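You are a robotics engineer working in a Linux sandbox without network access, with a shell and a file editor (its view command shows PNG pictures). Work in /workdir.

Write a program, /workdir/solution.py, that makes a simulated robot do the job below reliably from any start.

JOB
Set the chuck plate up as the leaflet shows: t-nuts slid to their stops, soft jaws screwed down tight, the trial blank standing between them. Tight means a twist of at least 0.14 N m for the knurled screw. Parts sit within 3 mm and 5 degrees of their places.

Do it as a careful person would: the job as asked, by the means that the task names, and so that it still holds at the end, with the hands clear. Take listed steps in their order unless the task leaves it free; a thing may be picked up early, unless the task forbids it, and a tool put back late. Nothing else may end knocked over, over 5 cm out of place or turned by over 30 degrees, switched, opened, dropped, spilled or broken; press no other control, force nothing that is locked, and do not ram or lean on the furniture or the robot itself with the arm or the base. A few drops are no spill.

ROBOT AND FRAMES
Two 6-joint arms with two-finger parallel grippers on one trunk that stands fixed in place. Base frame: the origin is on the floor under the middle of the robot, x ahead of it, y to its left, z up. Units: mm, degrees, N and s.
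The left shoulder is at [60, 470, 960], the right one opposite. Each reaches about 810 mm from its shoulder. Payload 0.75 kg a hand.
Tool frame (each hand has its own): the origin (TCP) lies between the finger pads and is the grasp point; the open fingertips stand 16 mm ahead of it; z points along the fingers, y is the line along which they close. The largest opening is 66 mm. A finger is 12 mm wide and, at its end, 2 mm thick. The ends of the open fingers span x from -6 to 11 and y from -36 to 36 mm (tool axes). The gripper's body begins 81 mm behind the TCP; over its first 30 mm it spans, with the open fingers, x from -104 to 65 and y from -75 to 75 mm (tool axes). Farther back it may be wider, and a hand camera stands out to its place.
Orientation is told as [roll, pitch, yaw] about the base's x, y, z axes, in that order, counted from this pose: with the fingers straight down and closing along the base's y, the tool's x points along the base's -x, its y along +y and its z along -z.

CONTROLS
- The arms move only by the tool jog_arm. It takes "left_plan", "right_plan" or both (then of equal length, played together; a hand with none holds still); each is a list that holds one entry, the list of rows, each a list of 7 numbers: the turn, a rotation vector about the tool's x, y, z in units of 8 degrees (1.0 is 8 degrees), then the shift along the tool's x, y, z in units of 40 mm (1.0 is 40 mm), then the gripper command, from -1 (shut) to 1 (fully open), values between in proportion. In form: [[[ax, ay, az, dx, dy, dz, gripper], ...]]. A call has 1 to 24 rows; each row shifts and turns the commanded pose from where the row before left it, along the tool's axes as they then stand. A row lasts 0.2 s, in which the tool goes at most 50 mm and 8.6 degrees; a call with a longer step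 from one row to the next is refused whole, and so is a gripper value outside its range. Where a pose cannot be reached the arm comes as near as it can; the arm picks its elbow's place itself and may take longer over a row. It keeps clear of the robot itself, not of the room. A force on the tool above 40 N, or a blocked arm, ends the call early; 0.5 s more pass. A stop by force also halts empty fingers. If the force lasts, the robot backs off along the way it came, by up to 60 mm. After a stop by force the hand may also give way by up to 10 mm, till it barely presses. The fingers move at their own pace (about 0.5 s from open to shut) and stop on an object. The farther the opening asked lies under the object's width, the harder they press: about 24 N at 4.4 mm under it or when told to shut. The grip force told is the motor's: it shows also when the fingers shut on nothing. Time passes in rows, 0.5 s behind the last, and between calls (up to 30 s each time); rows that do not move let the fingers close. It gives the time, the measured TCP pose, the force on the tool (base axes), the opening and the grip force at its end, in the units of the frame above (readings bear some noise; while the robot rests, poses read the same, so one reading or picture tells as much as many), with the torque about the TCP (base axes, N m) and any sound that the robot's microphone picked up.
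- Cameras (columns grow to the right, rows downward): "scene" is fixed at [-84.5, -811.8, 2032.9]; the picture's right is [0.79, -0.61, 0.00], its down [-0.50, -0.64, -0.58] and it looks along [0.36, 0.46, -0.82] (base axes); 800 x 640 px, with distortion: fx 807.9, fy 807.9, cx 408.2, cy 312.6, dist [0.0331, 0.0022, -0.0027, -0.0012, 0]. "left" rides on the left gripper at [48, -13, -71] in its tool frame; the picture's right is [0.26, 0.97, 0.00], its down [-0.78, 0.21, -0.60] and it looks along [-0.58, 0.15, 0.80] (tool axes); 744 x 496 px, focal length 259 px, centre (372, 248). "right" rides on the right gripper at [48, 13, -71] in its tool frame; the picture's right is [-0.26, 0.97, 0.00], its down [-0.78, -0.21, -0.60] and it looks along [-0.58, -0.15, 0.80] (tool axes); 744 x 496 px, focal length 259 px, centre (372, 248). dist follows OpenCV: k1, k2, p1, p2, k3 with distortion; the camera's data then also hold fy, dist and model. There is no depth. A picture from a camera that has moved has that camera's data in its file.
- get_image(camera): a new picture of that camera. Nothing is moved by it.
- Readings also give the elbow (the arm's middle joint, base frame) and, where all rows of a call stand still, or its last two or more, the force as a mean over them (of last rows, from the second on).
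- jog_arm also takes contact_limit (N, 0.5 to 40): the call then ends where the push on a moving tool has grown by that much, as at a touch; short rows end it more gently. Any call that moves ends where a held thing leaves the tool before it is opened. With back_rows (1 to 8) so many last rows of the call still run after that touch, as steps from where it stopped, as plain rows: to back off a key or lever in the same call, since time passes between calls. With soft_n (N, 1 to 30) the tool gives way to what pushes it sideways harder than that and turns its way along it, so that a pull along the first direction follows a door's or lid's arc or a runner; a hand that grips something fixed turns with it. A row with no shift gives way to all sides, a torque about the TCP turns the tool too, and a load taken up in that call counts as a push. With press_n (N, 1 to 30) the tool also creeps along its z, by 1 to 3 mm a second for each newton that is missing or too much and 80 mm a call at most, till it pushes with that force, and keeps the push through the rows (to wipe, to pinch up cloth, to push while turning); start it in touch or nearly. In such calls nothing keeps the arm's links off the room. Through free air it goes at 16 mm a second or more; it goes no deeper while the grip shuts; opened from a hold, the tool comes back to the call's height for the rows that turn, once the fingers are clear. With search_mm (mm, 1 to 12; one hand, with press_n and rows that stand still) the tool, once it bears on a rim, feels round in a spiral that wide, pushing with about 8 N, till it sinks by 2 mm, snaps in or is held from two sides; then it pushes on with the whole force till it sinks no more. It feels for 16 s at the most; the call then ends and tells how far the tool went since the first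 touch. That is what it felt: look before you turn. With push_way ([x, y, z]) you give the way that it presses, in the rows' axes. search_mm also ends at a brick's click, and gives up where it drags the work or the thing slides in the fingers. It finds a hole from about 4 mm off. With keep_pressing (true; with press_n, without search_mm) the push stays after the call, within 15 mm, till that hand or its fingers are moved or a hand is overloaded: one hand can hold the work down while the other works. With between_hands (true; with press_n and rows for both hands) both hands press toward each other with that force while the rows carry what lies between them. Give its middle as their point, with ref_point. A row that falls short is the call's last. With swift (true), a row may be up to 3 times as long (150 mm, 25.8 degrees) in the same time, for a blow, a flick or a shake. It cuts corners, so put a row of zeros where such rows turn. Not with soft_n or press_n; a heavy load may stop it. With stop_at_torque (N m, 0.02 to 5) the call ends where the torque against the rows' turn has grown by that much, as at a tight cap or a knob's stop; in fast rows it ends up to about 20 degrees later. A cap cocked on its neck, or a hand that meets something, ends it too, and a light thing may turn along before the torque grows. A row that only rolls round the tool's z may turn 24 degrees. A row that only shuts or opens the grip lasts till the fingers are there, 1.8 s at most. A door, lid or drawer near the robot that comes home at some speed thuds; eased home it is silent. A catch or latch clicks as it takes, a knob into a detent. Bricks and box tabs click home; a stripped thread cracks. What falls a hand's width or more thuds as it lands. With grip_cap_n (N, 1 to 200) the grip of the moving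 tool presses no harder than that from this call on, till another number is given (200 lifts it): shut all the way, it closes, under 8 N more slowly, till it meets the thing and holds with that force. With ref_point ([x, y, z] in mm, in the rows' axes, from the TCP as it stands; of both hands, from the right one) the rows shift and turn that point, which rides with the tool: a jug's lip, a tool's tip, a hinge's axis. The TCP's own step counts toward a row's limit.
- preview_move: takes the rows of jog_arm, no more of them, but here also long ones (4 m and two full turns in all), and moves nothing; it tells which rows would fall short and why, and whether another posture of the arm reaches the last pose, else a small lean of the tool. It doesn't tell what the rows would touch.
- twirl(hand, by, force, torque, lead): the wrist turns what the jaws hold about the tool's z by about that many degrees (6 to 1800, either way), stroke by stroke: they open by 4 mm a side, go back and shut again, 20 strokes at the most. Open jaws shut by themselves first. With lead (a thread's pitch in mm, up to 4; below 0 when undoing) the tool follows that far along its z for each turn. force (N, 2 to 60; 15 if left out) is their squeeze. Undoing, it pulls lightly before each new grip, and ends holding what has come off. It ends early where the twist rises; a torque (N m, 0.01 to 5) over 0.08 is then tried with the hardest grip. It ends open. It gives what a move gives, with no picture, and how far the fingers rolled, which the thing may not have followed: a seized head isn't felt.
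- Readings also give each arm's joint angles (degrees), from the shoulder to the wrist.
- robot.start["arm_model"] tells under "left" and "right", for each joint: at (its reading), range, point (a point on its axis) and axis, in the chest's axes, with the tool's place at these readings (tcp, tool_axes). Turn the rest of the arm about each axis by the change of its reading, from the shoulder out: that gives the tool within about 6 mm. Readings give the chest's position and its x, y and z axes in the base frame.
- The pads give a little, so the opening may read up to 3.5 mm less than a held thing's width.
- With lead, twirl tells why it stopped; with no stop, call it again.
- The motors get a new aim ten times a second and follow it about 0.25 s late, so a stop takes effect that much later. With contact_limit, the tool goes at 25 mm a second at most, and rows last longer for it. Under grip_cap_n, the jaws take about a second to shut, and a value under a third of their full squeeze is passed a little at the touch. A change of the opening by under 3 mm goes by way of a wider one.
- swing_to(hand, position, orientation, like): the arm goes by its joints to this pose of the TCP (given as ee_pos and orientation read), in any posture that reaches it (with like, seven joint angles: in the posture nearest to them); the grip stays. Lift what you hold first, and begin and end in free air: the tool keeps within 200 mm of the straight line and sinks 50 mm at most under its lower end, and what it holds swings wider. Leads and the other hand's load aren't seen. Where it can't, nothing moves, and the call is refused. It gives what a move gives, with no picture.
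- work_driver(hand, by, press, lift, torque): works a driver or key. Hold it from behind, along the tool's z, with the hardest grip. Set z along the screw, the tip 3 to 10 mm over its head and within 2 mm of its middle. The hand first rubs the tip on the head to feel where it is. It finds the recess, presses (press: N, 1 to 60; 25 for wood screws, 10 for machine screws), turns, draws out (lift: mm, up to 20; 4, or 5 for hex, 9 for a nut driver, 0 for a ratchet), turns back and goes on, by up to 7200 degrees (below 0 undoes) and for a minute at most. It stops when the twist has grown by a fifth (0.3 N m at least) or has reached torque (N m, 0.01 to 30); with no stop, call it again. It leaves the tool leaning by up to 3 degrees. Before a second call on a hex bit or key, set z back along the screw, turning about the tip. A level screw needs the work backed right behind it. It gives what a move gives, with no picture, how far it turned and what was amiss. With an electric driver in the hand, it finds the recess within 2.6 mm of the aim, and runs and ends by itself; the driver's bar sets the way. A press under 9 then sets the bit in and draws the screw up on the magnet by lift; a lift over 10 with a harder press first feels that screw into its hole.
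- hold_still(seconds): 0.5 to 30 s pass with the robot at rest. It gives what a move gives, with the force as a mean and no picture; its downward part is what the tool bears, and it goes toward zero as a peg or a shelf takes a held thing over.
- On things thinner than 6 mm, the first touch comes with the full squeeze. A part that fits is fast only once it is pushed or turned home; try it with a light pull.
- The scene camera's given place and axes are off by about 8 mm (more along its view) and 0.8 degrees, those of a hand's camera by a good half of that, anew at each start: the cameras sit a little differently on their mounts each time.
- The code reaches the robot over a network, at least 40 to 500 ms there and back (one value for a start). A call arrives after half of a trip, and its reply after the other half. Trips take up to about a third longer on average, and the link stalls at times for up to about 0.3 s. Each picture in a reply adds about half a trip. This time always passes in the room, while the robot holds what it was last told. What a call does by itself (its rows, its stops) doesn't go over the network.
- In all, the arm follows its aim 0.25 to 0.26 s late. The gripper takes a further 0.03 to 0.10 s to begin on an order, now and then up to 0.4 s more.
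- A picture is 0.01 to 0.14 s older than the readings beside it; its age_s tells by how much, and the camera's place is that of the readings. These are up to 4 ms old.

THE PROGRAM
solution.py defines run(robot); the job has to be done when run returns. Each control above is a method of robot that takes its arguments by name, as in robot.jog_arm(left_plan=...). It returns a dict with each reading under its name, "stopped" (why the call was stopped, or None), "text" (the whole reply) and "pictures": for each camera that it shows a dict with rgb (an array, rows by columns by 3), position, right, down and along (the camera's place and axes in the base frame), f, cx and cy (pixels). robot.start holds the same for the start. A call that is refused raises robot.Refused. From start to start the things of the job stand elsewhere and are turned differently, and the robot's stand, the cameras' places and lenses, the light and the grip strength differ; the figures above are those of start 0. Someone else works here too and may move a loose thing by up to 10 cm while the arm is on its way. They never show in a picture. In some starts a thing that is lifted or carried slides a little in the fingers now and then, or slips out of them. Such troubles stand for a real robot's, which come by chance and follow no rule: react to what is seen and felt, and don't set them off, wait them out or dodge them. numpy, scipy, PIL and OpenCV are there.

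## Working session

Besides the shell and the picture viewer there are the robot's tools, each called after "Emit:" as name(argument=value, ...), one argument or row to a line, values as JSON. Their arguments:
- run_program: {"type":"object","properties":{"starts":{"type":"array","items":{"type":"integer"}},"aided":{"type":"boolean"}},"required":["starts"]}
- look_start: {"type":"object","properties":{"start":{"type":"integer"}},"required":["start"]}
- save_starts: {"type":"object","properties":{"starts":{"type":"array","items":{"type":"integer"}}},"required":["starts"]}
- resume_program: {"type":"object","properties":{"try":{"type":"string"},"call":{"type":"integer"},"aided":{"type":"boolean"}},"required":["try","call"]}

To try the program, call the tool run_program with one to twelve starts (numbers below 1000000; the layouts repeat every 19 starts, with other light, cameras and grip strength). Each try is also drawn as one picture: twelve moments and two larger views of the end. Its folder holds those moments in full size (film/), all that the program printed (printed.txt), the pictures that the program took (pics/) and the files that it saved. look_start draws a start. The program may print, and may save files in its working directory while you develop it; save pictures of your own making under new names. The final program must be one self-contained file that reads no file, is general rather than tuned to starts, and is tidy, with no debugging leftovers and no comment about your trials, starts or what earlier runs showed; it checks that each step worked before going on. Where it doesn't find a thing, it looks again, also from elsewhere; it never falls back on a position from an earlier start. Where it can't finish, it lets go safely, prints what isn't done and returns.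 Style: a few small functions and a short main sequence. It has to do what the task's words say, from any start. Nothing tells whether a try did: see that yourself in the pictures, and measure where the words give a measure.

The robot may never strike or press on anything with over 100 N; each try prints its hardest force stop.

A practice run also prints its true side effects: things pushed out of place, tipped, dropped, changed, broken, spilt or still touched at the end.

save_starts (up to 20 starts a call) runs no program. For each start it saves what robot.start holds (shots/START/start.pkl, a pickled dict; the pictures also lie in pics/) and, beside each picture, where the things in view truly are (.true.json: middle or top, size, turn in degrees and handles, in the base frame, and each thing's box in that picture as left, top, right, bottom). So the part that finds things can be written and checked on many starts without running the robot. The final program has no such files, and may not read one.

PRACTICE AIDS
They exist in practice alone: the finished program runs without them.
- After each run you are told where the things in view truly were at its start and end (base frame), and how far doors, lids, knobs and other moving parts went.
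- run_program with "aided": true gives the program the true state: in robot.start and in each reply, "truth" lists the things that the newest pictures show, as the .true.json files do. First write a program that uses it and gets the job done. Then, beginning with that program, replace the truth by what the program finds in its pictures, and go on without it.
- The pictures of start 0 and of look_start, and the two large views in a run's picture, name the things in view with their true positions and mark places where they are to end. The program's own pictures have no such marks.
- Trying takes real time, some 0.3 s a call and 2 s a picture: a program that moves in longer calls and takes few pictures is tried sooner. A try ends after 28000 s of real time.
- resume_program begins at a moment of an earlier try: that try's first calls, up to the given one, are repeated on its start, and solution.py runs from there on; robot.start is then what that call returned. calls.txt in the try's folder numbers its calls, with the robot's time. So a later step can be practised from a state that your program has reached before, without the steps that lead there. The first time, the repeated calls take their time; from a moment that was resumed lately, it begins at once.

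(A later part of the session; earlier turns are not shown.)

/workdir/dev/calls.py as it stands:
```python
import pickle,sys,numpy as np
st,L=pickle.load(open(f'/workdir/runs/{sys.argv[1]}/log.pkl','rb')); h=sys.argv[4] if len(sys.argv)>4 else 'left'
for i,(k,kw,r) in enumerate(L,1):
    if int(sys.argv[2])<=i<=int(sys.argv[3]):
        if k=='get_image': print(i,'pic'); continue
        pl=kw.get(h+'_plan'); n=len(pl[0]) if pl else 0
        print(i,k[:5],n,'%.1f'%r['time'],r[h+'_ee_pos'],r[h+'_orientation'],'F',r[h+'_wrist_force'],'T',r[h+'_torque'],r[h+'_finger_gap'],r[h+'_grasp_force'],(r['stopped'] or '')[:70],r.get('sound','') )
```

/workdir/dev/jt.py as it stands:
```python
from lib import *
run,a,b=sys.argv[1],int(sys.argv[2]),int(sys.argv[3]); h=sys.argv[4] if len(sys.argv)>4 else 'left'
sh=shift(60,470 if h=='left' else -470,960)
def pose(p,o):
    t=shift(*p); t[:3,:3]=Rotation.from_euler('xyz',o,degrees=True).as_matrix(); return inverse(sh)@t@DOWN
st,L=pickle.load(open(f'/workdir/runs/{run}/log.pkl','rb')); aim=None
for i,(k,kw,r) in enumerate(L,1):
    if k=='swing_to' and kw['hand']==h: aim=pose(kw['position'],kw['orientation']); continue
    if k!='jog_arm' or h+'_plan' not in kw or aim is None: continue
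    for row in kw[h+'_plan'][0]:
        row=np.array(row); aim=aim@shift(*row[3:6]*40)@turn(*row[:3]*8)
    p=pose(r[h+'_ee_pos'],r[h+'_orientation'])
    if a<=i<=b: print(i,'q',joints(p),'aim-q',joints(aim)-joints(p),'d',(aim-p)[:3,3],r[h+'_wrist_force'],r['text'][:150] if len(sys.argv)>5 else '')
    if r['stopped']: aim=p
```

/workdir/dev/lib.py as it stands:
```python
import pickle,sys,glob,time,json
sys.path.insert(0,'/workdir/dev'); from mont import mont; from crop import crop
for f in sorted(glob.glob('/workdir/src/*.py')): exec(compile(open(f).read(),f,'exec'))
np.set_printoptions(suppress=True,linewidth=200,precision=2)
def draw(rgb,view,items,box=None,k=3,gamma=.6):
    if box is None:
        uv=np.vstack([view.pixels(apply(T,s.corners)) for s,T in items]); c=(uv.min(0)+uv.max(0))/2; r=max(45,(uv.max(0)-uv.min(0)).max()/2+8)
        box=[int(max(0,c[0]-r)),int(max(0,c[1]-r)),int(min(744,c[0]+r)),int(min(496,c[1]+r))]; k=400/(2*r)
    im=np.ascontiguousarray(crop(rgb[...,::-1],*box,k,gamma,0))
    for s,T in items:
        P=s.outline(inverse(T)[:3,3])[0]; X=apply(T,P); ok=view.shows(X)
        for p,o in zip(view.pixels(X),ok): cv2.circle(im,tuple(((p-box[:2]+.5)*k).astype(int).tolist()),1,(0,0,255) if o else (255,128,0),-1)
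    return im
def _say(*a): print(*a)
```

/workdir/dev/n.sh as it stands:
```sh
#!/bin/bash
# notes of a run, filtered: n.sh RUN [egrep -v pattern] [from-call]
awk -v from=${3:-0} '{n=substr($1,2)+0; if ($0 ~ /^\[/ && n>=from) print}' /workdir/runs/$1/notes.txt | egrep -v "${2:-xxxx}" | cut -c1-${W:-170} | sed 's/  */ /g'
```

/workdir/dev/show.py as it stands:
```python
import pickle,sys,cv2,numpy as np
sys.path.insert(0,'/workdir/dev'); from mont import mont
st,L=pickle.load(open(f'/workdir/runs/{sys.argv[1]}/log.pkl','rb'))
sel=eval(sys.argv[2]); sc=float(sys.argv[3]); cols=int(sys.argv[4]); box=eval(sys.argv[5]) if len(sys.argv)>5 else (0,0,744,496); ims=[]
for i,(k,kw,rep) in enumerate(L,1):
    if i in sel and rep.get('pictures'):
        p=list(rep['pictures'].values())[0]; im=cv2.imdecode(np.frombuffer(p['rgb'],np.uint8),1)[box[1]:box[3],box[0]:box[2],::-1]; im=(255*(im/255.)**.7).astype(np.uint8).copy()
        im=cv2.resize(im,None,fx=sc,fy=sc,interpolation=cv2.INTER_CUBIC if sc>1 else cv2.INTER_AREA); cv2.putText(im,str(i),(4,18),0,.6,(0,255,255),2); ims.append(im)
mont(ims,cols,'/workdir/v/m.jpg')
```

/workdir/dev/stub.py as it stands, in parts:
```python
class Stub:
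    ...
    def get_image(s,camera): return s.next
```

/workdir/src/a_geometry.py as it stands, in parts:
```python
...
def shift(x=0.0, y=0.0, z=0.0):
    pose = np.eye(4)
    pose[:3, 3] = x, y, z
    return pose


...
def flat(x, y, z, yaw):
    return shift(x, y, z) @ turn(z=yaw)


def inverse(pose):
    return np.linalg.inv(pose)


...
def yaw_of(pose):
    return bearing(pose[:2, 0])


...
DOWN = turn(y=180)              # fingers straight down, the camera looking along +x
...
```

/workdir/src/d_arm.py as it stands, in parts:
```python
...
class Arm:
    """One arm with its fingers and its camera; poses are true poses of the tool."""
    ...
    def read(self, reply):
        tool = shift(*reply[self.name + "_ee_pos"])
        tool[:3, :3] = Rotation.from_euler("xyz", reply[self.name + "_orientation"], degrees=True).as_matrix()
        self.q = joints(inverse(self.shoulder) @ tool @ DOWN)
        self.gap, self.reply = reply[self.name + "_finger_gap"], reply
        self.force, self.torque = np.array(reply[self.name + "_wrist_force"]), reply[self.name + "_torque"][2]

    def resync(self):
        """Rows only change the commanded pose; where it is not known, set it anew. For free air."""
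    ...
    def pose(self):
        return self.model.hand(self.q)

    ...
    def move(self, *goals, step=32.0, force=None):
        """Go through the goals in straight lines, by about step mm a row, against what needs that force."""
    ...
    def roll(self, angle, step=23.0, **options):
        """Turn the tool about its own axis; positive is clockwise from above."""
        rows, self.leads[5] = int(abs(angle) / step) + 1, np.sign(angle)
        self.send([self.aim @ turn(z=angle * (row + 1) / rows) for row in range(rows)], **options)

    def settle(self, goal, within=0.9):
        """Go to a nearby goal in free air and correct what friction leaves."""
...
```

```bash
cd /workdir/dev; for r in 019_start41 019_start0 019_start4 019_start3 019_start8 019_start16 018_start22; do echo == $r; grep -h "wring" ../runs/$r/notes.txt | cut -c1-230; python3 - <<E
import pickle,numpy as np
st,L=pickle.load(open('/workdir/runs/$r/log.pkl','rb'))
print('grip',np.median([r['left_grasp_force'] for k,kw,r in L if 'left_finger_gap' in r and 16<r['left_finger_gap']<19]))
E
done; cat ../runs/019_start16/printed.txt | head
```

```text
== 019_start41
[398 605s] wring [0.02, 0.01, 0.04, 0.08, 0.06, 0.07, 0.18, 0.11, 0.17, 0.13, 0.13, 0.14, 0.11, 0.12] [-1.83 -0.02  1.78] [([510.0, 141.0, 807.0], -111.0)]
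[414 623s] wring [0.11, 0.15, 0.15, 0.06, 0.2, 0.09, 0.15, 0.11, 0.15] [-1.31 -0.79  0.7 ] [([510.0, 141.0, 807.0], -112.0)]
grip 26.0
== 019_start0
[544 898s] wring [0.05, 0.03, 0.01, 0.06, 0.05, 0.07, 0.1, 0.15, 0.21, 0.12, 0.18, 0.18, 0.16] [-2.32 -1.02  0.43] [([463.0, 75.0, 807.0], 174.0)]
[559 916s] wring [0.18, 0.16, 0.14, 0.11, 0.18, 0.13, 0.21, 0.14, 0.15] [-2.03 -0.2   2.  ] [([463.0, 75.0, 807.0], 172.0)]
[653 1074s] wring [0.06, 0.06, 0.06, 0.06, 0.06, 0.1, 0.06, 0.11, 0.21, 0.19, 0.15, 0.2, 0.13, 0.2] [-0.24  1.33 -0.53] [([440.0, 187.0, 807.0], -137.0)]
[668 1093s] wring [0.15, 0.14, 0.17, 0.09, 0.22, 0.14, 0.18, 0.18] [-0.32 -0.77 -1.28] [([440.0, 187.0, 807.0], -138.0)]
[757 1248s] wring [0.04, 0.04, 0.01, 0.01, 0.03, 0.09, 0.13, 0.13, 0.22, 0.19, 0.15, 0.19, 0.19] [ 0.15 -0.24 -0.7 ] [([355.0, 111.0, 807.0], -173.0)]
[769 1262s] wring [0.22, 0.16, 0.22, 0.09, 0.19, 0.17] [-0.96 -0.7  -0.69] [([355.0, 111.0, 807.0], -174.0)]
grip 24.0
== 019_start4
[516 738s] wring [0.01, 0.0, 0.06, 0.02, 0.04, 0.07, 0.1, 0.17, 0.21, 0.13, 0.23, 0.14, 0.16, 0.18] [-2.84 -2.42 -0.88] [([433.0, 38.0, 807.0], -142.0)]
[531 755s] wring [0.13, 0.24, 0.17, 0.15, 0.21, 0.15] [ 0.33 -0.7   0.21] [([433.0, 38.0, 807.0], -143.0)]
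[622 891s] wring [0.03, 0.07, 0.03, 0.03, 0.04, 0.05, 0.18, 0.14, 0.25, 0.19, 0.2, 0.23] [-1.56 -1.67 -0.4 ] [([459.0, 150.0, 807.0], -157.0)]
[635 904s] wring [0.15, 0.19, 0.21, 0.14, 0.25, 0.14, 0.25] [ 0.56 -0.71 -0.89] [([460.0, 150.0, 807.0], -158.0)]
[725 1036s] wring [0.02, 0.04, 0.01, 0.01, 0.05, 0.09, 0.06, 0.19, 0.15, 0.22, 0.21, 0.17] [-1.95 -1.23 -0.69] [([350.0, 117.0, 807.0], -159.0)]
[739 1050s] wring [0.17, 0.2, 0.13, 0.21, 0.13, 0.22, 0.13, 0.18] [-0.64 -1.1  -0.78] [([350.0, 117.0, 807.0], -160.0)]
grip 28.9
== 019_start3
[380 551s] wring [0.04, 0.08, 0.06, 0.05, 0.1, 0.05, 0.12, 0.09, 0.11, 0.18, 0.09, 0.14, 0.1, 0.11] [-2.59 -1.15  0.79] [([510.0, 142.0, 807.0], -119.0)]
[394 565s] wring [0.21, 0.14, 0.18, 0.15, 0.13, 0.18, 0.11, 0.2] [-0.8  -0.36 -0.79] [([510.0, 142.0, 807.0], -120.0)]
[484 699s] wring [0.04, 0.05, 0.05, 0.03, 0.02, 0.04, 0.12, 0.1, 0.16, 0.14, 0.17, 0.14, 0.13, 0.22] [-0.86  0.22 -1.18] [([432.0, 225.0, 807.0], -133.0)]
[499 715s] wring [0.16, 0.07, 0.18, 0.02, 0.22, 0.09, 0.2, 0.14, 0.18] [-0.64 -0.01 -0.88] [([432.0, 225.0, 807.0], -134.0)]
[587 847s] wring [0.05, 0.07, 0.04, 0.02, 0.07, 0.04, 0.11, 0.18, 0.11, 0.13, 0.18, 0.11, 0.24, 0.15] [-1.11  0.52 -1.49] [([399.0, 116.0, 807.0], -136.0)]
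[601 862s] wring [0.13, 0.18, 0.1, 0.18, 0.16, 0.19, 0.13, 0.17] [-0.4  -0.28 -0.89] [([399.0, 116.0, 807.0], -137.0)]
grip 23.0
== 019_start8
[490 775s] wring [0.04, 0.03, 0.03, 0.02, 0.04, 0.05, 0.17, 0.15, 0.2, 0.19, 0.26] [-1.21 -1.93  1.1 ] [([495.0, 106.0, 807.0], -158.0)]
[506 793s] wring [0.11, 0.17, 0.17, 0.16, 0.2, 0.08, 0.19] [-0.21 -0.16  1.81] [([495.0, 106.0, 807.0], -160.0)]
[608 955s] wring [0.07, 0.05, 0.04, 0.01, 0.08, 0.04, 0.09, 0.18, 0.18, 0.22, 0.1, 0.29, 0.17] [-0.44 -0.81 -0.59] [([490.0, 220.0, 807.0], -157.0)]
[619 968s] wring [0.26, 0.16, 0.27, 0.2, 0.23] [ 0.36 -0.18 -0.9 ] [([490.0, 220.0, 807.0], -158.0)]
grip 28.0
== 019_start16
grip 28.9
== 018_start22
[346 578s] wring [0.03, -0.01, 0.02, 0.04, 0.03, 0.0, -0.01, 0.04, 0.08, 0.03, 0.09, 0.05, 0.04, 0.07] [-1.56  0.29 -0.61] [([510.0, 141.0, 813.0], -102.0)]
[366 604s] wring [0.04, -0.01, 0.0, 0.03, -0.02, -0.01, 0.06, 0.03, 0.02, 0.02, 0.0, 0.04, 0.05, 0.04] [ 0.96  0.46 -0.79] [([511.0, 141.0, 812.0], 120.0)]
[416 696s] wring [0.05, 0.03, 0.06, 0.08, 0.04, 0.01, 0.08, 0.18, 0.14, 0.27, 0.18, 0.24, 0.16] [-0.24 -0.83 -0.38] [([510.0, 141.0, 807.0], -118.0)]
[427 710s] wring [0.21, 0.15, 0.17, 0.18, 0.13, 0.22] [ 0.33 -0.09  0.5 ] [([510.0, 141.0, 807.0], -120.0)]
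[514 865s] wring [0.04, 0.02, 0.02, 0.01, 0.04, 0.01, 0.13, 0.14, 0.2, 0.2, 0.18, 0.23, 0.14, 0.22] [-1.   -0.48  0.82] [([432.0, 224.0, 807.0], -134.0)]
[525 880s] wring [0.2, 0.14, 0.27, 0.16, 0.19, 0.19] [ 0.7  -1.68  0.  ] [([432.0, 224.0, 807.0], -135.0)]
[609 1031s] wring [0.03, 0.05, 0.06, 0.04, 0.05, 0.04, 0.06, 0.22, 0.21, 0.14, 0.21, 0.19, 0.15] [ 0.31 -1.13  0.8 ] [([399.0, 115.0, 807.0], -140.0)]
[623 1049s] wring [0.13, 0.25, 0.14, 0.16, 0.26, 0.13, 0.22, 0.14, 0.21] [ 0.22  1.14 -0.86] [([399.0, 115.0, 807.0], -142.0)]
grip 28.0
Traceback (most recent call last):
  File "solution.py", line 1568, in run
    try: _run(_R)
         ~~~~^^^^
  File "solution.py", line 1538, in run
    fit(bench, kind, number)
    ~~~^^^^^^^^^^^^^^^^^^^^^
  File "solution.py", line 1505, in fit
    fetch(bench, kind, lambda grip: best_turn(bench, kind, number, grip) is not None)
    ~~~~~^^^^^^^^^^^^^^^^^^^^^^^^^^^^^^^^^^^^^^^^^^^^^^^^^^^^^^^^^^^^^^^^^^^^^^^^^^^^
```

```bash
cd /workdir/dev; grep -n "stroke\|wring\|nudge\|FIT screw" ../runs/019_start41/notes.txt | cut -c1-200 | tail -30; tail -20 ../runs/019_start41/notes.txt | cut -c1-200
```

```text
40:[84 139s] nudge 0.3055826162162135 [14.5 -8.1 -6.5]
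60:[116 181s] nudge 1.933046978012197 [-5.   9.2  0.1]
61:[117 183s] nudge 0.198736558723403 [-7.2  9.9  1.4]
88:[160 242s] nudge 0.1275222038366641 [-6.  -4.4  1.2]
107:[195 296s] nudge 0.5725741208716386 [11.1 -5.7 -2.7]
135:[247 373s] nudge 1.8311131537344416 [-2.7  7.9  1. ]
136:[248 374s] nudge 0.20414221309226732 [-4.4  7.9  0.3]
164:[300 450s] nudge 0.2748248037556652 [-5.9 -1.6 -0.6]
185:[331 494s] FIT screw 0 True
186:[341 511s] stroke q5 156 0.0 17.3 [ 2.03 -1.22  3.65] None
187:[349 528s] stroke q5 155 0.04 17.3 [ 2.82 -0.7   4.19] None
188:[356 543s] stroke q5 155 0.04 17.3 [ 1.99 -0.66  1.98] None
189:[363 559s] stroke q5 156 0.04 17.3 [ 2.52 -0.71  4.08] None
190:[373 578s] stroke q5 60 -0.12 17.3 [1.28 1.76 5.44] stopped in row 18 (left hand): the torque grew by the amount asked; the commanded pose is now the measured one
191:[375 581s] nudge 0.35378467192822793 [ 9.  -5.1 -2.5]
192:[398 605s] wring [0.02, 0.01, 0.04, 0.08, 0.06, 0.07, 0.18, 0.11, 0.17, 0.13, 0.13, 0.14, 0.11, 0.12] [-1.83 -0.02  1.78] [([510.0, 141.0, 807.0], -111.0)]
193:[414 623s] wring [0.11, 0.15, 0.15, 0.06, 0.2, 0.09, 0.15, 0.11, 0.15] [-1.31 -0.79  0.7 ] [([510.0, 141.0, 807.0], -112.0)]
194:[424 635s] stroke q5 -152 -0.04 17.3 [ 0.96 -2.07  4.26] stopped in row 2 (left hand): the torque grew by the amount asked; the commanded pose is now the measured one
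195:[426 639s] nudge 1.3344148596125258 [ 21.4 -14.  -12. ]
Traceback (most recent call last):
  File "solution.py", line 1568, in run
    try: _run(_R)
         ~~~~^^^^
  File "solution.py", line 1538, in run
    fit(bench, kind, number)
    ~~~^^^^^^^^^^^^^^^^^^^^^
  File "solution.py", line 1525, in fit
    _say('TIGHT',tighten(bench, number))
                 ~~~~~~~^^^^^^^^^^^^^^^
  File "solution.py", line 1478, in tighten
    arm.move(arm.pose)
    ~~~~~~~~^^^^^^^^^^
  File "solution.py", line 548, in move
    self.send(aims)
    ~~~~~~~~~^^^^^^
  File "solution.py", line 526, in send
    raise Stopped(f"the {self.name} arm: {reply['stopped'] or 'the part left the fingers'}")
<run_path>.Stopped: the left arm: stopped in row 6 (left hand): the held thing left the tool; the commanded pose is now the measured one
```

```bash
cd /workdir/dev; python3 calls.py 019_start41 400 416; grep -l twirl ../runs/*/solution.py | head; cat > /workdir/solution.py <<'E'
import numpy as np
def run(robot):
    def jog(rows,**k): return robot.jog_arm(left_plan=[rows],**k)
    def yaw():
        t=robot.get_image(camera='left')['truth']
        return [(x['centre'],x['yaw']) for x in t if 'knurled' in x['name'] and x['centre'][2]>790]
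    def back(a,dz=0,dx=0):
        jog([[0,0,0,0,0,0,0.1]]*2); jog([[0,0,-a/8/8,dx/40/8,0,dz/40/8,0.1]]*8); r=jog([[0,0,0,0,0,0,-1]]*3); print('at',r['left_ee_pos'],r['left_finger_gap'],r['left_grasp_force'])
    def fine(n,st):
        T=[];G=[]
        for i in range(n):
            r=jog([[0,0,st/8,0,0,0,-1]]+[[0,0,0,0,0,0,-1]]*0); T.append(r['left_torque'][2]); G.append(r['left_finger_gap'])
        print(T); print(G); print(yaw())
    print(yaw())
    fine(24,2)
    r=robot.hold_still(seconds=3); print(r['text'][:600])
    back(100,3); fine(30,2)
    back(60,2); fine(30,2)
    back(60); r=jog([[0,0,2.9,0,0,0,-1]]*5); print('fast',r['left_torque'],yaw())
    back(116)
    for tq in (0.14,0.17,0.2,0.23):
        r=jog([[0,0,.4,0,0,0,-1]]*20,stop_at_torque=tq); print(tq,r['stopped'],r['left_torque']); back(30)
    r=robot.twirl(hand='left',by=120,force=60,torque=0.25,lead=1.75); print(r['text'][:700]); print(yaw())
E
```

```text
400 jog_a 2 607.5 [511.3, 138.3, 844.0] [0.9, 1.5, -107.2] F [0.2, 0.4, -2.1] T [-0.05, -0.05, -0.01] 35.0 0.2  
401 jog_a 7 609.6 [512.8, 135.9, 848.3] [-0.2, -2.1, 32.2] F [2.4, -2.3, -1.6] T [-0.07, -0.04, 0.01] 35.0 0.0  
402 jog_a 3 610.9 [511.7, 139.7, 834.8] [0.6, -1.8, 32.3] F [1.7, -0.6, 0.6] T [0.03, 0.05, 0.0] 35.0 0.1  
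403 jog_a 2 612.0 [511.9, 139.6, 837.1] [0.4, -1.5, 32.2] F [5.1, -4.4, -1.7] T [0.05, -0.01, 0.0] 35.0 0.1  
404 jog_a 2 613.2 [511.6, 140.0, 837.2] [0.5, -1.5, 32.1] F [3.8, -3.4, 0.4] T [0.08, 0.06, 0.02] 17.3 26.1  
405 jog_a 2 614.3 [512.4, 140.3, 837.2] [0.4, -1.5, 23.2] F [4.7, -3.0, 0.0] T [0.06, 0.04, 0.11] 17.3 25.4  
406 jog_a 2 615.3 [512.1, 139.8, 837.4] [0.6, -1.5, 13.5] F [1.5, -2.0, 0.1] T [-0.1, -0.01, 0.15] 17.3 26.3  
407 jog_a 2 616.4 [511.9, 139.3, 837.5] [0.9, -1.3, 3.2] F [2.6, -4.8, -0.2] T [0.03, 0.03, 0.15] 17.0 26.1  
408 jog_a 2 617.4 [511.1, 139.3, 837.6] [1.2, -1.1, -6.9] F [1.9, -1.5, -1.0] T [-0.06, -0.09, 0.06] 17.3 25.8  
409 jog_a 2 618.5 [510.5, 139.0, 837.5] [1.3, -0.8, -16.5] F [0.6, -1.4, -0.1] T [0.01, -0.05, 0.2] 17.0 25.2  
410 jog_a 2 619.5 [510.7, 138.8, 837.5] [1.3, -0.7, -27.2] F [-0.1, -1.5, -0.1] T [0.04, -0.06, 0.09] 17.0 26.1  
411 jog_a 2 620.6 [510.2, 139.2, 837.7] [1.4, -0.3, -36.5] F [0.0, -1.7, 0.3] T [-0.08, -0.05, 0.15] 17.3 25.9  
412 jog_a 2 621.6 [509.9, 139.7, 837.9] [1.5, 0.1, -47.2] F [1.8, -2.5, 0.6] T [0.12, -0.01, 0.11] 17.0 26.2  
413 jog_a 2 622.7 [510.3, 139.2, 837.9] [1.6, 0.0, -56.8] F [4.1, -4.7, -0.5] T [-0.03, 0.1, 0.15] 17.3 26.2  
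414 pic
415 jog_a 2 624.0 [510.2, 141.5, 838.0] [1.5, 0.5, -57.9] F [-0.7, 0.3, -0.5] T [-0.01, -0.07, -0.04] 35.4 0.0  
416 jog_a 2 625.1 [510.8, 138.1, 845.2] [2.0, 0.2, -57.9] F [2.0, -0.1, -1.6] T [-0.09, 0.0, -0.06] 35.4 0.1  
../runs/012_start16/solution.py
../runs/012_start3/solution.py
../runs/013_start16/solution.py
../runs/013_start22/solution.py
../runs/013_start3/solution.py
```

Emit:
resume_program(
  try="019_start41",
  call=413,
  aided=true,
)

```text
start 41: the program ran to its end; ended at 789 s after 121 calls; force stops 0; side effects: none; picture: runs/020_start41/film.png
truly, at the start (base frame, mm): bare chuck plate middle [447.0, 160.0, 761.0], turned -17.0 degrees; t-nut middle [341.0, 447.0, 754.0], turned -48.0 degrees; soft jaw middle [395.0, -26.0, 757.0], turned 157.0 degrees; t-nut middle [347.0, 385.0, 754.0], turned -30.0 degrees; soft jaw middle [401.0, -152.0, 757.0], turned -154.0 degrees; t-nut middle [406.0, 391.0, 754.0], turned -9.0 degrees; soft jaw middle [337.0, -277.0, 757.0], turned 145.0 degrees; trial blank middle [506.0, -34.0, 777.0], turned 77.0 degrees; knurled screw middle [491.0, 450.0, 765.0], turned -90.0 degrees; knurled screw middle [491.0, 400.0, 765.0], turned -90.0 degrees; knurled screw middle [492.0, 350.0, 765.0], turned -90.0 degrees; screw holder middle [491.0, 400.0, 751.0], turned -90.0 degrees; leaflet middle [753.0, 219.0, 873.0], turned -76.0 degrees
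truly, at the end (base frame, mm): bare chuck plate middle [447.0, 160.0, 761.0], turned -17.0 degrees; soft jaw middle [505.0, 142.0, 799.0], turned -17.0 degrees; soft jaw middle [433.0, 218.0, 799.0], turned 103.0 degrees; soft jaw middle [404.0, 118.0, 799.0], turned -137.0 degrees; trial blank middle [506.0, -34.0, 777.0], turned 77.0 degrees; knurled screw middle [491.0, 450.0, 765.0], turned -90.0 degrees; knurled screw middle [491.0, 400.0, 765.0], turned -90.0 degrees; knurled screw middle [510.0, 141.0, 807.0], turned -117.0 degrees; leaflet middle [753.0, 219.0, 873.0], turned -76.0 degrees; screw holder middle [491.0, 400.0, 751.0], turned -90.0 degrees
, 0.08]
left_finger_gap: 17.3
left_grasp_force: 26.1
left_joint angles: [36.7, 49.0, 0.0, 55.0, -1.7, 75.7, -67.9]
left_elbow: [272.9, 311.1, 1111.9]
right_ee_pos: [302.4, -415.8, 979.9]
right_orientation: [2.4, -0.1, -3.5]
right_wrist_force: [0.2, 0.3, -0.9]
right_mean force: [-0.02, 0.01, -0.01]
right_torque: [-0.04, 0.02, 0.0]
right_finger_gap: 50.7
right_grasp_force: 0.0
right_joint angles: [10.8, -19.2, 0.0, 
at [512.1, 139.3, 840.7] 17.0 26.1
[0.03, 0.15, 0.12, 0.15, 0.16, 0.17, 0.15, 0.18, 0.16, 0.12, 0.06, 0.08, 0.08, 0.11, 0.08, 0.13, 0.13, 0.18, 0.16, 0.15, 0.07, 0.09, 0.07, 0.05, 0.07, 0.06, 0.14, 0.09, 0.18, 0.15]
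[17.3, 17.3, 17.3, 17.3, 17.3, 17.3, 17.0, 17.0, 17.0, 17.0, 17.0, 17.0, 17.3, 17.3, 17.3, 17.3, 17.3, 17.3, 17.0, 17.0, 17.0, 17.0, 17.0, 17.3, 17.3, 17.3, 17.3, 17.3, 17.3, 17.0]
[([510.0, 141.0, 807.0], -115.0)]
at [512.8, 139.1, 841.4] 17.0 26.3
[0.09, 0.06, 0.1, 0.1, 0.16, 0.15, 0.13, 0.21, 0.19, 0.13, 0.08, 0.11, 0.11, 0.1, 0.1, 0.14, 0.14, 0.2, 0.2, 0.17, 0.11, 0.14, 0.11, 0.1, 0.06, 0.11, 0.15, 0.17, 0.19, 0.24]
[17.0, 17.3, 17.3, 17.3, 17.3, 17.3, 17.3, 17.0, 17.0, 17.0, 17.0, 17.0, 17.0, 17.3, 17.3, 17.3, 17.3, 17.3, 17.0, 17.0, 17.0, 17.0, 17.0, 17.0, 17.3, 17.3, 17.3, 17.3, 17.3, 17.3]
[([510.0, 141.0, 807.0], -116.0)]
at [511.8, 139.3, 838.2] 17.0 25.6
fast [0.01, 0.01, 0.05] [([510.0, 141.0, 807.0], -116.0)]
at [511.6, 139.4, 840.5] 17.0 25.8
0.14 stopped in row 6 (left hand): the torque grew by the amount asked; the commanded pose is now the measured one [0.06, 0.07, -0.05]
at [511.4, 139.8, 840.4] 17.3 25.7
0.17 None [0.07, -0.06, 0.1]
at [510.4, 139.4, 840.3] 17.0 26.5
0.2 None [-0.13, -0.04, 0.14]
at [510.9, 138.2, 839.9] 17.3 25.7
0.23 None [-0.07, 0.07, 0.12]
at [510.0, 138.6, 839.9] 17.0 26.0
time: 788.4
left_ee_pos: [509.8, 135.6, 840.7]
left_orientation: [2.0, 0.7, -90.1]
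left_wrist_force: [1.6, -1.0, 0.0]
left_mean force: [1.59, -1.01, 0.06]
left_torque: [0.04, 0.03, 0.03]
left_finger_gap: 47.9
left_grasp_force: 0.0
left_joint angles: [37.3, 48.9, 0.0, 55.0, -1.9, 74.9, -52.4]
left_elbow: [270.9, 309.0, 1112.0]
right_ee_pos: [302.4, -415.8, 980.0]
right_orientation: [2.4, -0.1, -3.5]
right_wrist_force: [-0.3, -0.3, -0.7]
right_mean force: [0.14, 0.12, 0.1]
right_torque: [-0.02, 0.02, -0.01]
right_finger_gap: 50.7
right_grasp_force: 0.1
right_joint angles: [10.8, -19.2, 0.0, 125.3, 2.4, 73.2, 13.6]
right_elbow: [18.9, -477.8, 1263.0]
chest position: [0.1, -0.1, 960.1]
chest axe
[([510.0, 141.0, 807.0], -117.0)]
```

```bash
cd /workdir/runs; cat 020_start41/printed.txt | head -8 | cut -c1-300; python3 - <<'E'
import pickle,numpy as np
for r in ('012_start3','013_start22','013_start3'):
    st,L=pickle.load(open(f'/workdir/runs/{r}/log.pkl','rb'))
    for i,(k,kw,rep) in enumerate(L,1):
        if k=='twirl':
            print(r,i,kw,rep['stopped'],[l for l in rep['text'].split('\n') if not l.startswith(('left_','right_','chest','time'))],[k for k in rep if not k.startswith(('left_','right_','chest','time'))])
E
```

```text
[([510.0, 141.0, 807.0], -112.0)]
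[0.13, 0.16, 0.14, 0.09, 0.13, 0.13, 0.08, 0.08, 0.09, 0.08, 0.1, 0.15, 0.15, 0.14, 0.16, 0.12, 0.07, 0.11, 0.1, 0.03, 0.04, 0.13, 0.13, 0.12]
[17.3, 17.3, 17.0, 17.0, 17.0, 17.0, 17.0, 17.0, 17.3, 17.3, 17.3, 17.3, 17.3, 17.0, 17.0, 17.0, 17.0, 17.0, 17.0, 17.3, 17.3, 17.3, 17.3, 17.3]
[([510.0, 141.0, 807.0], -114.0)]
time: 647.2
left_ee_pos: [510.9, 141.2, 839.4]
left_orientation: [0.9, 1.3, -104.9]
left_wrist_force: [-1.4, 1.1, -7.0]
013_start22 321 {'hand': 'left', 'by': 1800, 'torque': 0.22, 'lead': 1.75} the grip shut on nothing ['fingers rolled: 209.0', 'strokes: 4', 'stopped: the grip shut on nothing'] ['stopped', 'text', 'fingers rolled', 'strokes', 'truth', 'pictures']
```

```bash
cd /workdir; cat src/*.py > solution.py; cat >> solution.py <<'E'
def _say(*a): pass
def run(robot):
    st=dict(robot.start); st['pictures']=robot.get_image(camera='left')['pictures']
    class R:
        start=st
        def __getattr__(s,k): return getattr(robot,k)
    arm=Arm(R(),'left'); arm.opening=0
    def yaw():
        t=robot.get_image(camera='left')['truth']
        return [(x['yaw']) for x in t if 'knurled' in x['name'] and x['centre'][2]>790]
    home=arm.pose
    def grip(roll,dz,dx=0):
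        arm.grip(35); arm.resync(); arm.move(shift(z=6)@arm.pose); arm.roll(roll-arm.q[5])
        goal=arm.pose.copy(); goal=flat(*home[:2,3],home[2,3]+dz,yaw_of(goal@DOWN))@inverse(flat(0,0,0,yaw_of(goal@DOWN)))@np.vstack([np.c_[goal[:3,:3],[0,0,0]],[0,0,0,1]])@shift(dx)
        arm.settle(goal,0.8); arm.grip(0)
    def loosen():
        grip(60,-3); arm.roll(-90,8); return yaw()
    for name,dz,step,n,ang in (('slow',0,2,3,48),('slow deep',-3.5,2,3,48),('med deep',-3.5,6,3,96),('fast deep',-3.5,23,3,140),('v slow deep',-3.5,.7,5,17),('slow high',2.5,2,3,48),('slow deep',-3.5,2,3,48),('med',0,6,3,96)):
        out=[loosen()]
        grip(-70,dz); arm.roll(70,6); out.append(yaw())
        for i in range(n):
            grip(-70,dz); arm.roll(ang,step); out.append((yaw(),arm.torque,round((arm.pose-home)[2,3],1)))
        print(name,out)
E
cd dev; python3 calls.py 019_start41 400 405
```

```text
400 jog_a 2 607.5 [511.3, 138.3, 844.0] [0.9, 1.5, -107.2] F [0.2, 0.4, -2.1] T [-0.05, -0.05, -0.01] 35.0 0.2  
401 jog_a 7 609.6 [512.8, 135.9, 848.3] [-0.2, -2.1, 32.2] F [2.4, -2.3, -1.6] T [-0.07, -0.04, 0.01] 35.0 0.0  
402 jog_a 3 610.9 [511.7, 139.7, 834.8] [0.6, -1.8, 32.3] F [1.7, -0.6, 0.6] T [0.03, 0.05, 0.0] 35.0 0.1  
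403 jog_a 2 612.0 [511.9, 139.6, 837.1] [0.4, -1.5, 32.2] F [5.1, -4.4, -1.7] T [0.05, -0.01, 0.0] 35.0 0.1  
404 jog_a 2 613.2 [511.6, 140.0, 837.2] [0.5, -1.5, 32.1] F [3.8, -3.4, 0.4] T [0.08, 0.06, 0.02] 17.3 26.1  
405 jog_a 2 614.3 [512.4, 140.3, 837.2] [0.4, -1.5, 23.2] F [4.7, -3.0, 0.0] T [0.06, 0.04, 0.11] 17.3 25.4  
```

Emit:
resume_program(
  try="019_start41",
  call=404,
  aided=true,
)

```text
start 41: the program crashed; ended at 1154 s after 392 calls; force stops 0; side effects: cj screw2 is still touched; picture: runs/021_start41/film.png
truly, at the start (base frame, mm): bare chuck plate middle [447.0, 160.0, 761.0], turned -17.0 degrees; t-nut middle [341.0, 447.0, 754.0], turned -48.0 degrees; soft jaw middle [395.0, -26.0, 757.0], turned 157.0 degrees; t-nut middle [347.0, 385.0, 754.0], turned -30.0 degrees; soft jaw middle [401.0, -152.0, 757.0], turned -154.0 degrees; t-nut middle [406.0, 391.0, 754.0], turned -9.0 degrees; soft jaw middle [337.0, -277.0, 757.0], turned 145.0 degrees; trial blank middle [506.0, -34.0, 777.0], turned 77.0 degrees; knurled screw middle [491.0, 450.0, 765.0], turned -90.0 degrees; knurled screw middle [491.0, 400.0, 765.0], turned -90.0 degrees; knurled screw middle [492.0, 350.0, 765.0], turned -90.0 degrees; screw holder middle [491.0, 400.0, 751.0], turned -90.0 degrees; leaflet middle [753.0, 219.0, 873.0], turned -76.0 degrees
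truly, at the end (base frame, mm): bare chuck plate middle [447.0, 160.0, 761.0], turned -17.0 degrees; soft jaw middle [507.0, 142.0, 799.0], turned -18.0 degrees; soft jaw middle [433.0, 218.0, 799.0], turned 103.0 degrees; soft jaw middle [404.0, 118.0, 799.0], turned -137.0 degrees; trial blank middle [506.0, -34.0, 777.0], turned 77.0 degrees; knurled screw middle [491.0, 450.0, 765.0], turned -90.0 degrees; knurled screw middle [491.0, 400.0, 765.0], turned -90.0 degrees; knurled screw middle [512.0, 140.0, 807.0], turned -127.0 degrees; leaflet middle [753.0, 219.0, 873.0], turned -76.0 degrees; screw holder middle [491.0, 400.0, 751.0], turned -90.0 degrees
slow [[-22.0], [-92.0], ([-109.0], 0.18, np.float64(2.0)), ([-111.0], 0.17, np.float64(2.0)), ([-112.0], 0.13, np.float64(2.4))]
slow deep [[-23.0], [-93.0], ([-111.0], 0.18, np.float64(-1.5)), ([-124.0], 0.17, np.float64(-4.9)), ([-126.0], 0.14, np.float64(-4.8))]
med deep [[-124.0], [-126.0], ([-126.0], 0.13, np.float64(-2.8)), ([-127.0], 0.14, np.float64(-4.7)), ([-127.0], 0.13, np.float64(-3.9))]
fast deep [[-120.0], [-120.0], ([-120.0], 0.14, np.float64(-3.6)), ([-120.0], 0.11, np.float64(-3.7)), ([-121.0], 0.13, np.float64(-4.2))]
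v slow deep [[-121.0], [-121.0], ([-121.0], 0.17, np.float64(-2.9)), ([-123.0], 0.16, np.float64(-4.1)), ([-123.0], 0.21, np.float64(-2.8)), ([-123.0], 0.16, np.float64(-3.9)), ([-123.0], 0.17, np.float64(-3.8))]
slow high [[-122.0], [-122.0], ([-122.0], 0.04, np.float64(4.3)), ([-122.0], 0.14, np.float64(1.0)), ([-122.0], 0.13, np.float64(3.2))]
slow deep [[-122.0], [-122.0], ([-126.0], 0.41, np.float64(-3.9)), ([-126.0], 0.17, np.float64(-2.7)), ([-129.0], 0.24, np.float64(-3.5))]
Traceback (most recent call last):
  File "solution.py", line 1562, in run
    grip(-70,dz); arm.roll(ang,step); out.append((yaw(),arm.torque,round((arm.pose-home)[2,3],1)))
                  ~~~~~~~~^^^^^^^^^^
  File "solution.py", line 553, in roll
    self.send([self.aim @ turn(z=angle * (row + 1) / rows) for row in range(rows)], **options)
    ~~~~~~~~~^^^^^^^^^^^^^^^^^^^^^^^^^^^^^^^^^^^^^^^^^^^^^^^^^^^^^^^^^^^^^^^^^^^^^^^^^^^^^^^^^
  File "solution.py", line 526, in send
    raise Stopped(f"the {self.name} arm: {reply['stopped'] or 'the part left the fingers'}")
<run_path>.Stopped: the left arm: stopped in row 11 (left hand): the held thing left the tool; the commanded pose is now the measured one
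```

```bash
cd /workdir; python3 - <<'E'
s=open('solution.py').read()
i=s.index("    for name,dz,step,n,ang in")
s=s[:i].replace("arm.grip(35); arm.resync()","arm.grip(28); arm.resync()")+'''    for dz in (-1,-2,-3,-4,-5,-6,-7):
        grip(-70,dz); z0=(arm.pose-home)[2,3]; T=[]
        for i in range(12):
            arm.roll(4,2.1); T.append(arm.torque)
        print(dz,'%.1f %.1f'%(z0,(arm.pose-home)[2,3]),yaw(),T,arm.gap,arm.force,(arm.pose-home)[:2,3].round(1))
'''
open('solution.py','w').write(s)
E
```

```text
(no output)
```

Emit:
resume_program(
  try="019_start41",
  call=404,
  aided=true,
)

```text
start 41: the program ran to its end; ended at 762 s after 141 calls; force stops 0; side effects: cj jaw0 is still touched; cj screw2 is still touched; picture: runs/022_start41/film.png
truly, at the start (base frame, mm): bare chuck plate middle [447.0, 160.0, 761.0], turned -17.0 degrees; t-nut middle [341.0, 447.0, 754.0], turned -48.0 degrees; soft jaw middle [395.0, -26.0, 757.0], turned 157.0 degrees; t-nut middle [347.0, 385.0, 754.0], turned -30.0 degrees; soft jaw middle [401.0, -152.0, 757.0], turned -154.0 degrees; t-nut middle [406.0, 391.0, 754.0], turned -9.0 degrees; soft jaw middle [337.0, -277.0, 757.0], turned 145.0 degrees; trial blank middle [506.0, -34.0, 777.0], turned 77.0 degrees; knurled screw middle [491.0, 450.0, 765.0], turned -90.0 degrees; knurled screw middle [491.0, 400.0, 765.0], turned -90.0 degrees; knurled screw middle [492.0, 350.0, 765.0], turned -90.0 degrees; screw holder middle [491.0, 400.0, 751.0], turned -90.0 degrees; leaflet middle [753.0, 219.0, 873.0], turned -76.0 degrees
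truly, at the end (base frame, mm): bare chuck plate middle [447.0, 160.0, 761.0], turned -17.0 degrees; soft jaw middle [505.0, 142.0, 799.0], turned -18.0 degrees; soft jaw middle [433.0, 218.0, 799.0], turned 103.0 degrees; soft jaw middle [404.0, 118.0, 799.0], turned -137.0 degrees; trial blank middle [506.0, -34.0, 777.0], turned 77.0 degrees; knurled screw middle [491.0, 450.0, 765.0], turned -90.0 degrees; knurled screw middle [491.0, 400.0, 765.0], turned -90.0 degrees; knurled screw middle [510.0, 141.0, 807.0], turned -131.0 degrees; leaflet middle [753.0, 219.0, 873.0], turned -76.0 degrees; screw holder middle [491.0, 400.0, 751.0], turned -90.0 degrees
-1 -1.6 -1.7 [-113.0] [0.18, 0.13, 0.11, 0.05, 0.14, 0.18, 0.2, 0.15, 0.13, 0.09, 0.12, 0.16] 17.3 [-1.9  0.6 -0.9] [ 1.2 -1.8]
-2 -1.6 -1.8 [-115.0] [0.2, 0.15, 0.16, 0.15, 0.1, 0.15, 0.22, 0.2, 0.14, 0.11, 0.14, 0.17] 17.3 [ 0.7 -1.2  4.4] [ 0.3 -1.1]
-3 -3.1 -3.1 [-116.0] [0.17, 0.17, 0.16, 0.12, 0.11, 0.11, 0.22, 0.2, 0.12, 0.12, 0.14, 0.18] 17.3 [-3.2  0.6 -0.8] [-1.1 -1. ]
-4 -4.9 -3.7 [-116.0] [0.16, 0.23, 0.15, 0.13, 0.08, 0.14, 0.18, 0.17, 0.16, 0.12, 0.08, 0.15] 17.3 [ 0.7 -0.8 -0.3] [-2.4 -0.7]
-5 -4.7 -4.1 [-117.0] [0.15, 0.17, 0.19, 0.13, 0.11, 0.18, 0.17, 0.18, 0.21, 0.1, 0.14, 0.16] 17.3 [1.  0.3 0.2] [-3.6 -0.2]
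-6 -5.0 -5.0 [-126.0] [0.18, 0.19, 0.17, 0.17, 0.14, 0.1, 0.13, 0.15, 0.18, 0.22, 0.17, 0.19] 17.3 [-0.5 -0.5  5.1] [ 1.2 -1.6]
-7 -5.0 -5.3 [-131.0] [0.16, 0.09, 0.17, 0.21, 0.21, 0.22, 0.16, 0.12, 0.11, 0.14, 0.18, 0.21] 17.3 [-1.7 -0.1  9.8] [-0.6 -0.9]
```

```bash
cd /workdir/dev; W=200 ./n.sh 019_start0 'track' 775 | head -30; python3 jt.py 019_start0 803 822; python3 calls.py 019_start0 806 816 | cut -c1-220
```

```text
[777 1278s] found blank [ 593.2 -146.77 740. ] -1.3 off 1.3 -0.4
[779 1280s] found blank [ 593.15 -146.92 740. ] -0.4 off 0.2 0.9
[782 1285s] at grip [-0.17 0.28 0.34 -0.12 -0.1 -0.02]
[783 1286s] gap 49.6
[784 1286s] gripped [-0.26 -0.11 0.07 -0.11 0. -0.51]
[787 1293s] hold blank [ 0.08 0.02 -0.03 0.01 -0.26 -0.01] 0.89 [ 0.12 0.02 -0.09 -0. -0.31 -0.01] 0.89
[787 1293s] spot [400. -40. 740.] 0 30 0
[789 1296s] down [ 0.33 2.29 -0.22]
[797 1312s] found blank [399.21 -35.02 740. ] -0.3 off 5.0 -0.4
[799 1315s] found blank [399.38 -34.9 740. ] -1.7 off 0.2 -1.4
[805 1324s] at grip [-0.06 0.68 0.52 -0.01 -0.08 -0.15]
[806 1325s] gap 49.6
[807 1325s] gripped [-1.24 0.06 0.1 -0.06 0.11 -0.84]
[810 1331s] STOP the left arm: stopped in row 5 (left hand): the arm was blocked; the commanded pose is now the measured one
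[813 1337s] STOP the left arm: stopped in row 5 (left hand): the arm was blocked; the commanded pose is now the measured one
[817 1343s] hold blank [-0.1 -0.07 -0.11 0.03 -0.02 -0.01] 0.10 [ 2.51 -0. -3.41 -0.72 -12.33 0.03] 0.80
[817 1343s] plate [-0.47 -0.02 0.02] tries 1 from [ 40. -40. 19.] [424.93 124.31] -48.5 [([420.0, 124.0], -168.0)]
[820 1348s] lined up [ 0.57 -0.1 0.85]
[821 1350s] feed 5.6 of 2.7 (38.0) F 0.0 [-2. 0.19 0. ] [-2.5 2.3 -3.7]
[822 1351s] feed 9.5 of 9.1 (38.0) F 0.0 [-0.61 -0.86 0. ] [-0.8 0.3 -3.5]
[823 1353s] feed 17.3 of 17.5 (38.0) F 0.0 [ 0.48 -0.43 0. ] [ 0.6 -0.8 -3.1]
[824 1354s] feed 26.4 of 25.3 (38.0) F 0.0 [-0.66 -0.31 0. ] [ 0.3 -0.7 -3.2]
[825 1356s] feed 34.8 of 34.4 (38.0) F 0.0 [-0.18 -0.57 0. ] [-0.6 -0.3 -3.4]
[826 1358s] feed 37.7 of 40.0 (38.0) F 0.0 [-0.51 -0.43 0. ] [-1.2 0.2 5.3]
[826 1358s] FIT blank 0 True
[830 1362s] INSPECT blank [-0.74 -0.58 -1.07 -0.43 0.22 -0.06] 0.73
803 q [-56.05  59.59  40.96  -0.72  73.18   3.74] aim-q [-0.01 -0.5   0.06 -0.1  -0.42  0.12] d [ 1.01 -2.33  5.16] [0.4, 0.0, 0.2] 
804 q [-55.98  59.16  41.95  -0.74  72.32   3.72] aim-q [ 0.25 -2.2  -0.79 -0.08  0.31 -0.17] d [ 6.32 -5.07 27.76] [3.5, -6.7, -1.7] 
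805 q [-55.85  59.38  41.39  -0.72  72.66   3.54] aim-q [ 0.15 -0.35 -1.16 -0.09  0.52 -0.03] d [ 3.38 -2.76  9.94] [-3.7, 3.9, 0.2] 
806 q [-55.89  59.46  41.16  -0.82  72.82   3.53] aim-q [ 0.18 -0.43 -0.93  0.01  0.36 -0.03] d [ 3.78 -2.16  9.54] [-2.7, 3.4, 0.2] 
808 q [-55.82  59.4   41.16  -0.88  73.78   3.71] aim-q [ 0.15 -4.39 -1.32 -0.03  0.61 -0.17] d [ 8.55 -9.86 53.9 ] [5.4, -8.7, -7.4] 
809 q [-55.75  59.53  35.89  -0.67  81.82   3.54] aim-q [ 0.11 -5.83 -1.39 -0.03  0.22 -0.06] d [  8.57 -10.72  69.18] [6.1, -9.8, -8.1] 
810 q [-54.31  59.23  40.38  -1.2   82.45   3.34] aim-q [ 11.16 -22.53  18.98   0.18  -8.51   0.6 ] d [ 73.04  85.39 123.87] [1.9, -1.5, -3.4] 
812 q [-54.27  56.24  36.07  -1.37  90.07   3.13] aim-q [ 0.08 -2.44 -2.43  0.12  0.97 -0.01] d [ 5.85 -6.01 37.3 ] [1.4, -1.7, -6.4] 
813 q [-49.16  53.45  47.54  -1.3   84.39   3.45] aim-q [  6.   -16.77  11.75   0.52 -10.35   0.48] d [ 48.96  35.8  102.28] [0.3, 0.6, -2.9] 
815 q [-49.14  50.87  37.33  -1.01  97.26   3.02] aim-q [ 0.13 -2.68 -1.16 -0.02  0.28  0.02] d [ 3.61 -2.31 31.71] [0.0, -1.1, -5.4] 
816 q [-43.32  39.64  59.35  -0.84  74.65   3.88] aim-q [ 0.16 -3.01 -0.18  0.06 -0.44  0.06] d [ 4.31 -1.55 30.54] [4.1, -4.7, -4.1] 
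818 q [-43.34  36.9   65.35  -0.23  83.47   3.77] aim-q [-0.18 -2.69 -0.27  0.11  0.21 -0.35] d [ 1.09 -2.68 24.99] [3.6, -3.8, -4.2] 
819 q [-43.41  37.1   66.38  -0.14  82.14   3.69] aim-q [-0.11 -0.45 -0.67 -0.22  0.16 -0.26] d [ 1.05 -3.31  7.23] [0.3, 0.3, -2.9] 
820 q [-43.45  37.58  67.27  -0.16  80.57   3.66] aim-q [-0.07 -0.36 -0.6  -0.2   0.2  -0.23] d [ 1.   -2.76  6.11] [0.2, 0.0, -2.5] 
821 q [-43.44  38.25  67.38  -0.52  80.52   3.72] aim-q [-0.07 -0.81 -0.52  0.11 -0.07 -0.34] d [ 2.61 -2.79  9.51] [-2.5, 2.3, -3.7] 
822 q [-43.46  38.56  67.57  -0.44  79.71   3.7 ] aim-q [-0.05 -0.72 -0.15  0.29 -0.22 -0.31] d [ 2.23 -1.31  6.98] [-0.8, 0.3, -3.5] 
806 jog_a 2 1325.0 [397.8, -33.5, 807.6] [-0.4, -6.6, -59.2] F [-2.7, 3.4, 0.2] T [0.05, -0.09, 0.03] 49.6 24.0  
807 pic
808 jog_a 3 1327.0 [396.4, -30.6, 807.8] [-0.5, -5.7, -59.3] F [5.4, -8.7, -7.4] T [-0.08, -0.1, 0.01] 49.6 24.0  
809 jog_a 5 1329.5 [394.1, -24.8, 833.1] [-0.5, -2.8, -59.2] F [6.1, -9.8, -8.1] T [-0.01, -0.03, -0.03] 49.6 24.2  
810 jog_a 12 1331.1 [393.1, -0.9, 812.7] [-1.3, 2.0, -57.5] F [1.9, -1.5, -3.4] T [-0.01, -0.04, -0.01] 49.6 23.6 stopped in row 5 (left hand): the arm was blocked; the commanded pose  
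811 swing 0 1332.6 [391.8, 0.2, 809.5] [-1.3, 2.4, -57.6] F [-0.9, -0.4, 5.0] T [0.19, 0.01, 0.02] 49.6 24.2  
812 jog_a 6 1334.9 [391.3, 1.3, 865.7] [-1.5, 2.3, -57.4] F [1.4, -1.7, -6.4] T [-0.05, -0.07, -0.03] 49.6 24.0  
813 jog_a 7 1336.7 [417.7, 49.3, 834.9] [-1.6, 5.3, -52.5] F [0.3, 0.6, -2.9] T [0.06, 0.04, -0.03] 49.6 24.7 stopped in row 5 (left hand): the arm was blocked; the commanded pose  
814 swing 0 1338.2 [417.1, 50.2, 831.0] [-1.5, 5.7, -52.5] F [-2.2, 1.9, 2.7] T [-0.05, -0.25, -0.03] 49.6 24.2  
815 jog_a 7 1340.8 [417.9, 50.9, 913.8] [-1.3, 5.4, -52.3] F [0.0, -1.1, -5.4] T [-0.05, -0.04, -0.01] 49.6 24.0  
816 jog_a 6 1342.8 [462.3, 86.7, 907.7] [-0.4, -6.4, -47.0] F [4.1, -4.7, -4.1] T [0.06, 0.1, 0.0] 49.6 24.0  
```

View /workdir/runs/019_start16/film/07_223s.png

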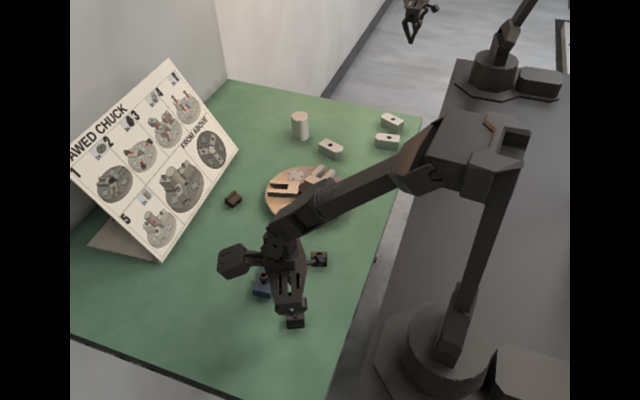

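```bash
cd /workdir/dev; python3 show.py 019_start16 '(103,110)' 1 2; python3 - <<'E'
import json,glob,numpy as np
for s in range(19):
    t=json.load(open(glob.glob(f'/workdir/shots/{s}/pics/*scene.true.json')[0]))
    t=t['things'] if isinstance(t,dict) and 'things' in t else t
    if s==0: print(t[0] if isinstance(t,list) else t)
    g=lambda n:[np.round(x.get('centre',x.get('middle'))[:2]).astype(int).tolist() for x in t if n in x['name']]
    print(s,'plate',g('plate'),'leaf',g('leaflet'),'screw d',[int(np.hypot(a-60,b-470)) for a,b in g('knurled')],'blank',g('blank'))
E
```

```text
{'name': 'bare chuck plate', 'centre': [555.0, 20.0, 761.0], 'size': [212.0, 211.0, 42.0], 'yaw': 180.0, 'tilt': 0, 'foot_top_z': [740.0, 782.0], 'box': [360, 204, 464, 295]}
0 plate [[555, 20]] leaf [] screw d [521, 507, 499] blank [[586, -147]]
1 plate [[536, 123]] leaf [] screw d [493, 478, 468] blank [[644, -141]]
2 plate [[458, 85]] leaf [[734, 41]] screw d [519, 526, 538] blank [[553, -153]]
3 plate [[447, 160]] leaf [[753, 219]] screw d [431, 436, 448] blank [[506, -34]]
4 plate [[492, -9]] leaf [] screw d [568, 564, 564] blank [[604, -257]]
5 plate [[453, 91]] leaf [[783, -22]] screw d [414, 424, 439] blank [[554, -128]]
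6 plate [[503, 58]] leaf [] screw d [446, 430, 418] blank [[494, -150]]
7 plate [[455, 70]] leaf [] screw d [477, 479, 485] blank [[586, -102]]
8 plate [[555, 70]] leaf [] screw d [601, 587, 577] blank [[583, -96]]
9 plate [[555, 170]] leaf [] screw d [541, 556, 576] blank [[542, -9]]
10 plate [[510, 33]] leaf [] screw d [510, 516, 528] blank [[494, -150]]
11 plate [[455, 20]] leaf [] screw d [403, 442, 484] blank [[532, -213]]
12 plate [[455, 70]] leaf [] screw d [429, 462, 496] blank [[586, -164]]
13 plate [[461, 103]] leaf [] screw d [458, 444, 437] blank [[490, -107]]
14 plate [[541, 147]] leaf [] screw d [544, 551, 561] blank [[667, -170]]
15 plate [[505, 70]] leaf [] screw d [451, 438, 430] blank [[530, -138]]
16 plate [[441, 106]] leaf [] screw d [375, 395, 419] blank [[558, -138]]
17 plate [[405, 20]] leaf [[735, 106]] screw d [436, 473, 512] blank [[523, -192]]
18 plate [[555, 120]] leaf [] screw d [486, 490, 499] blank [[571, -51]]
```

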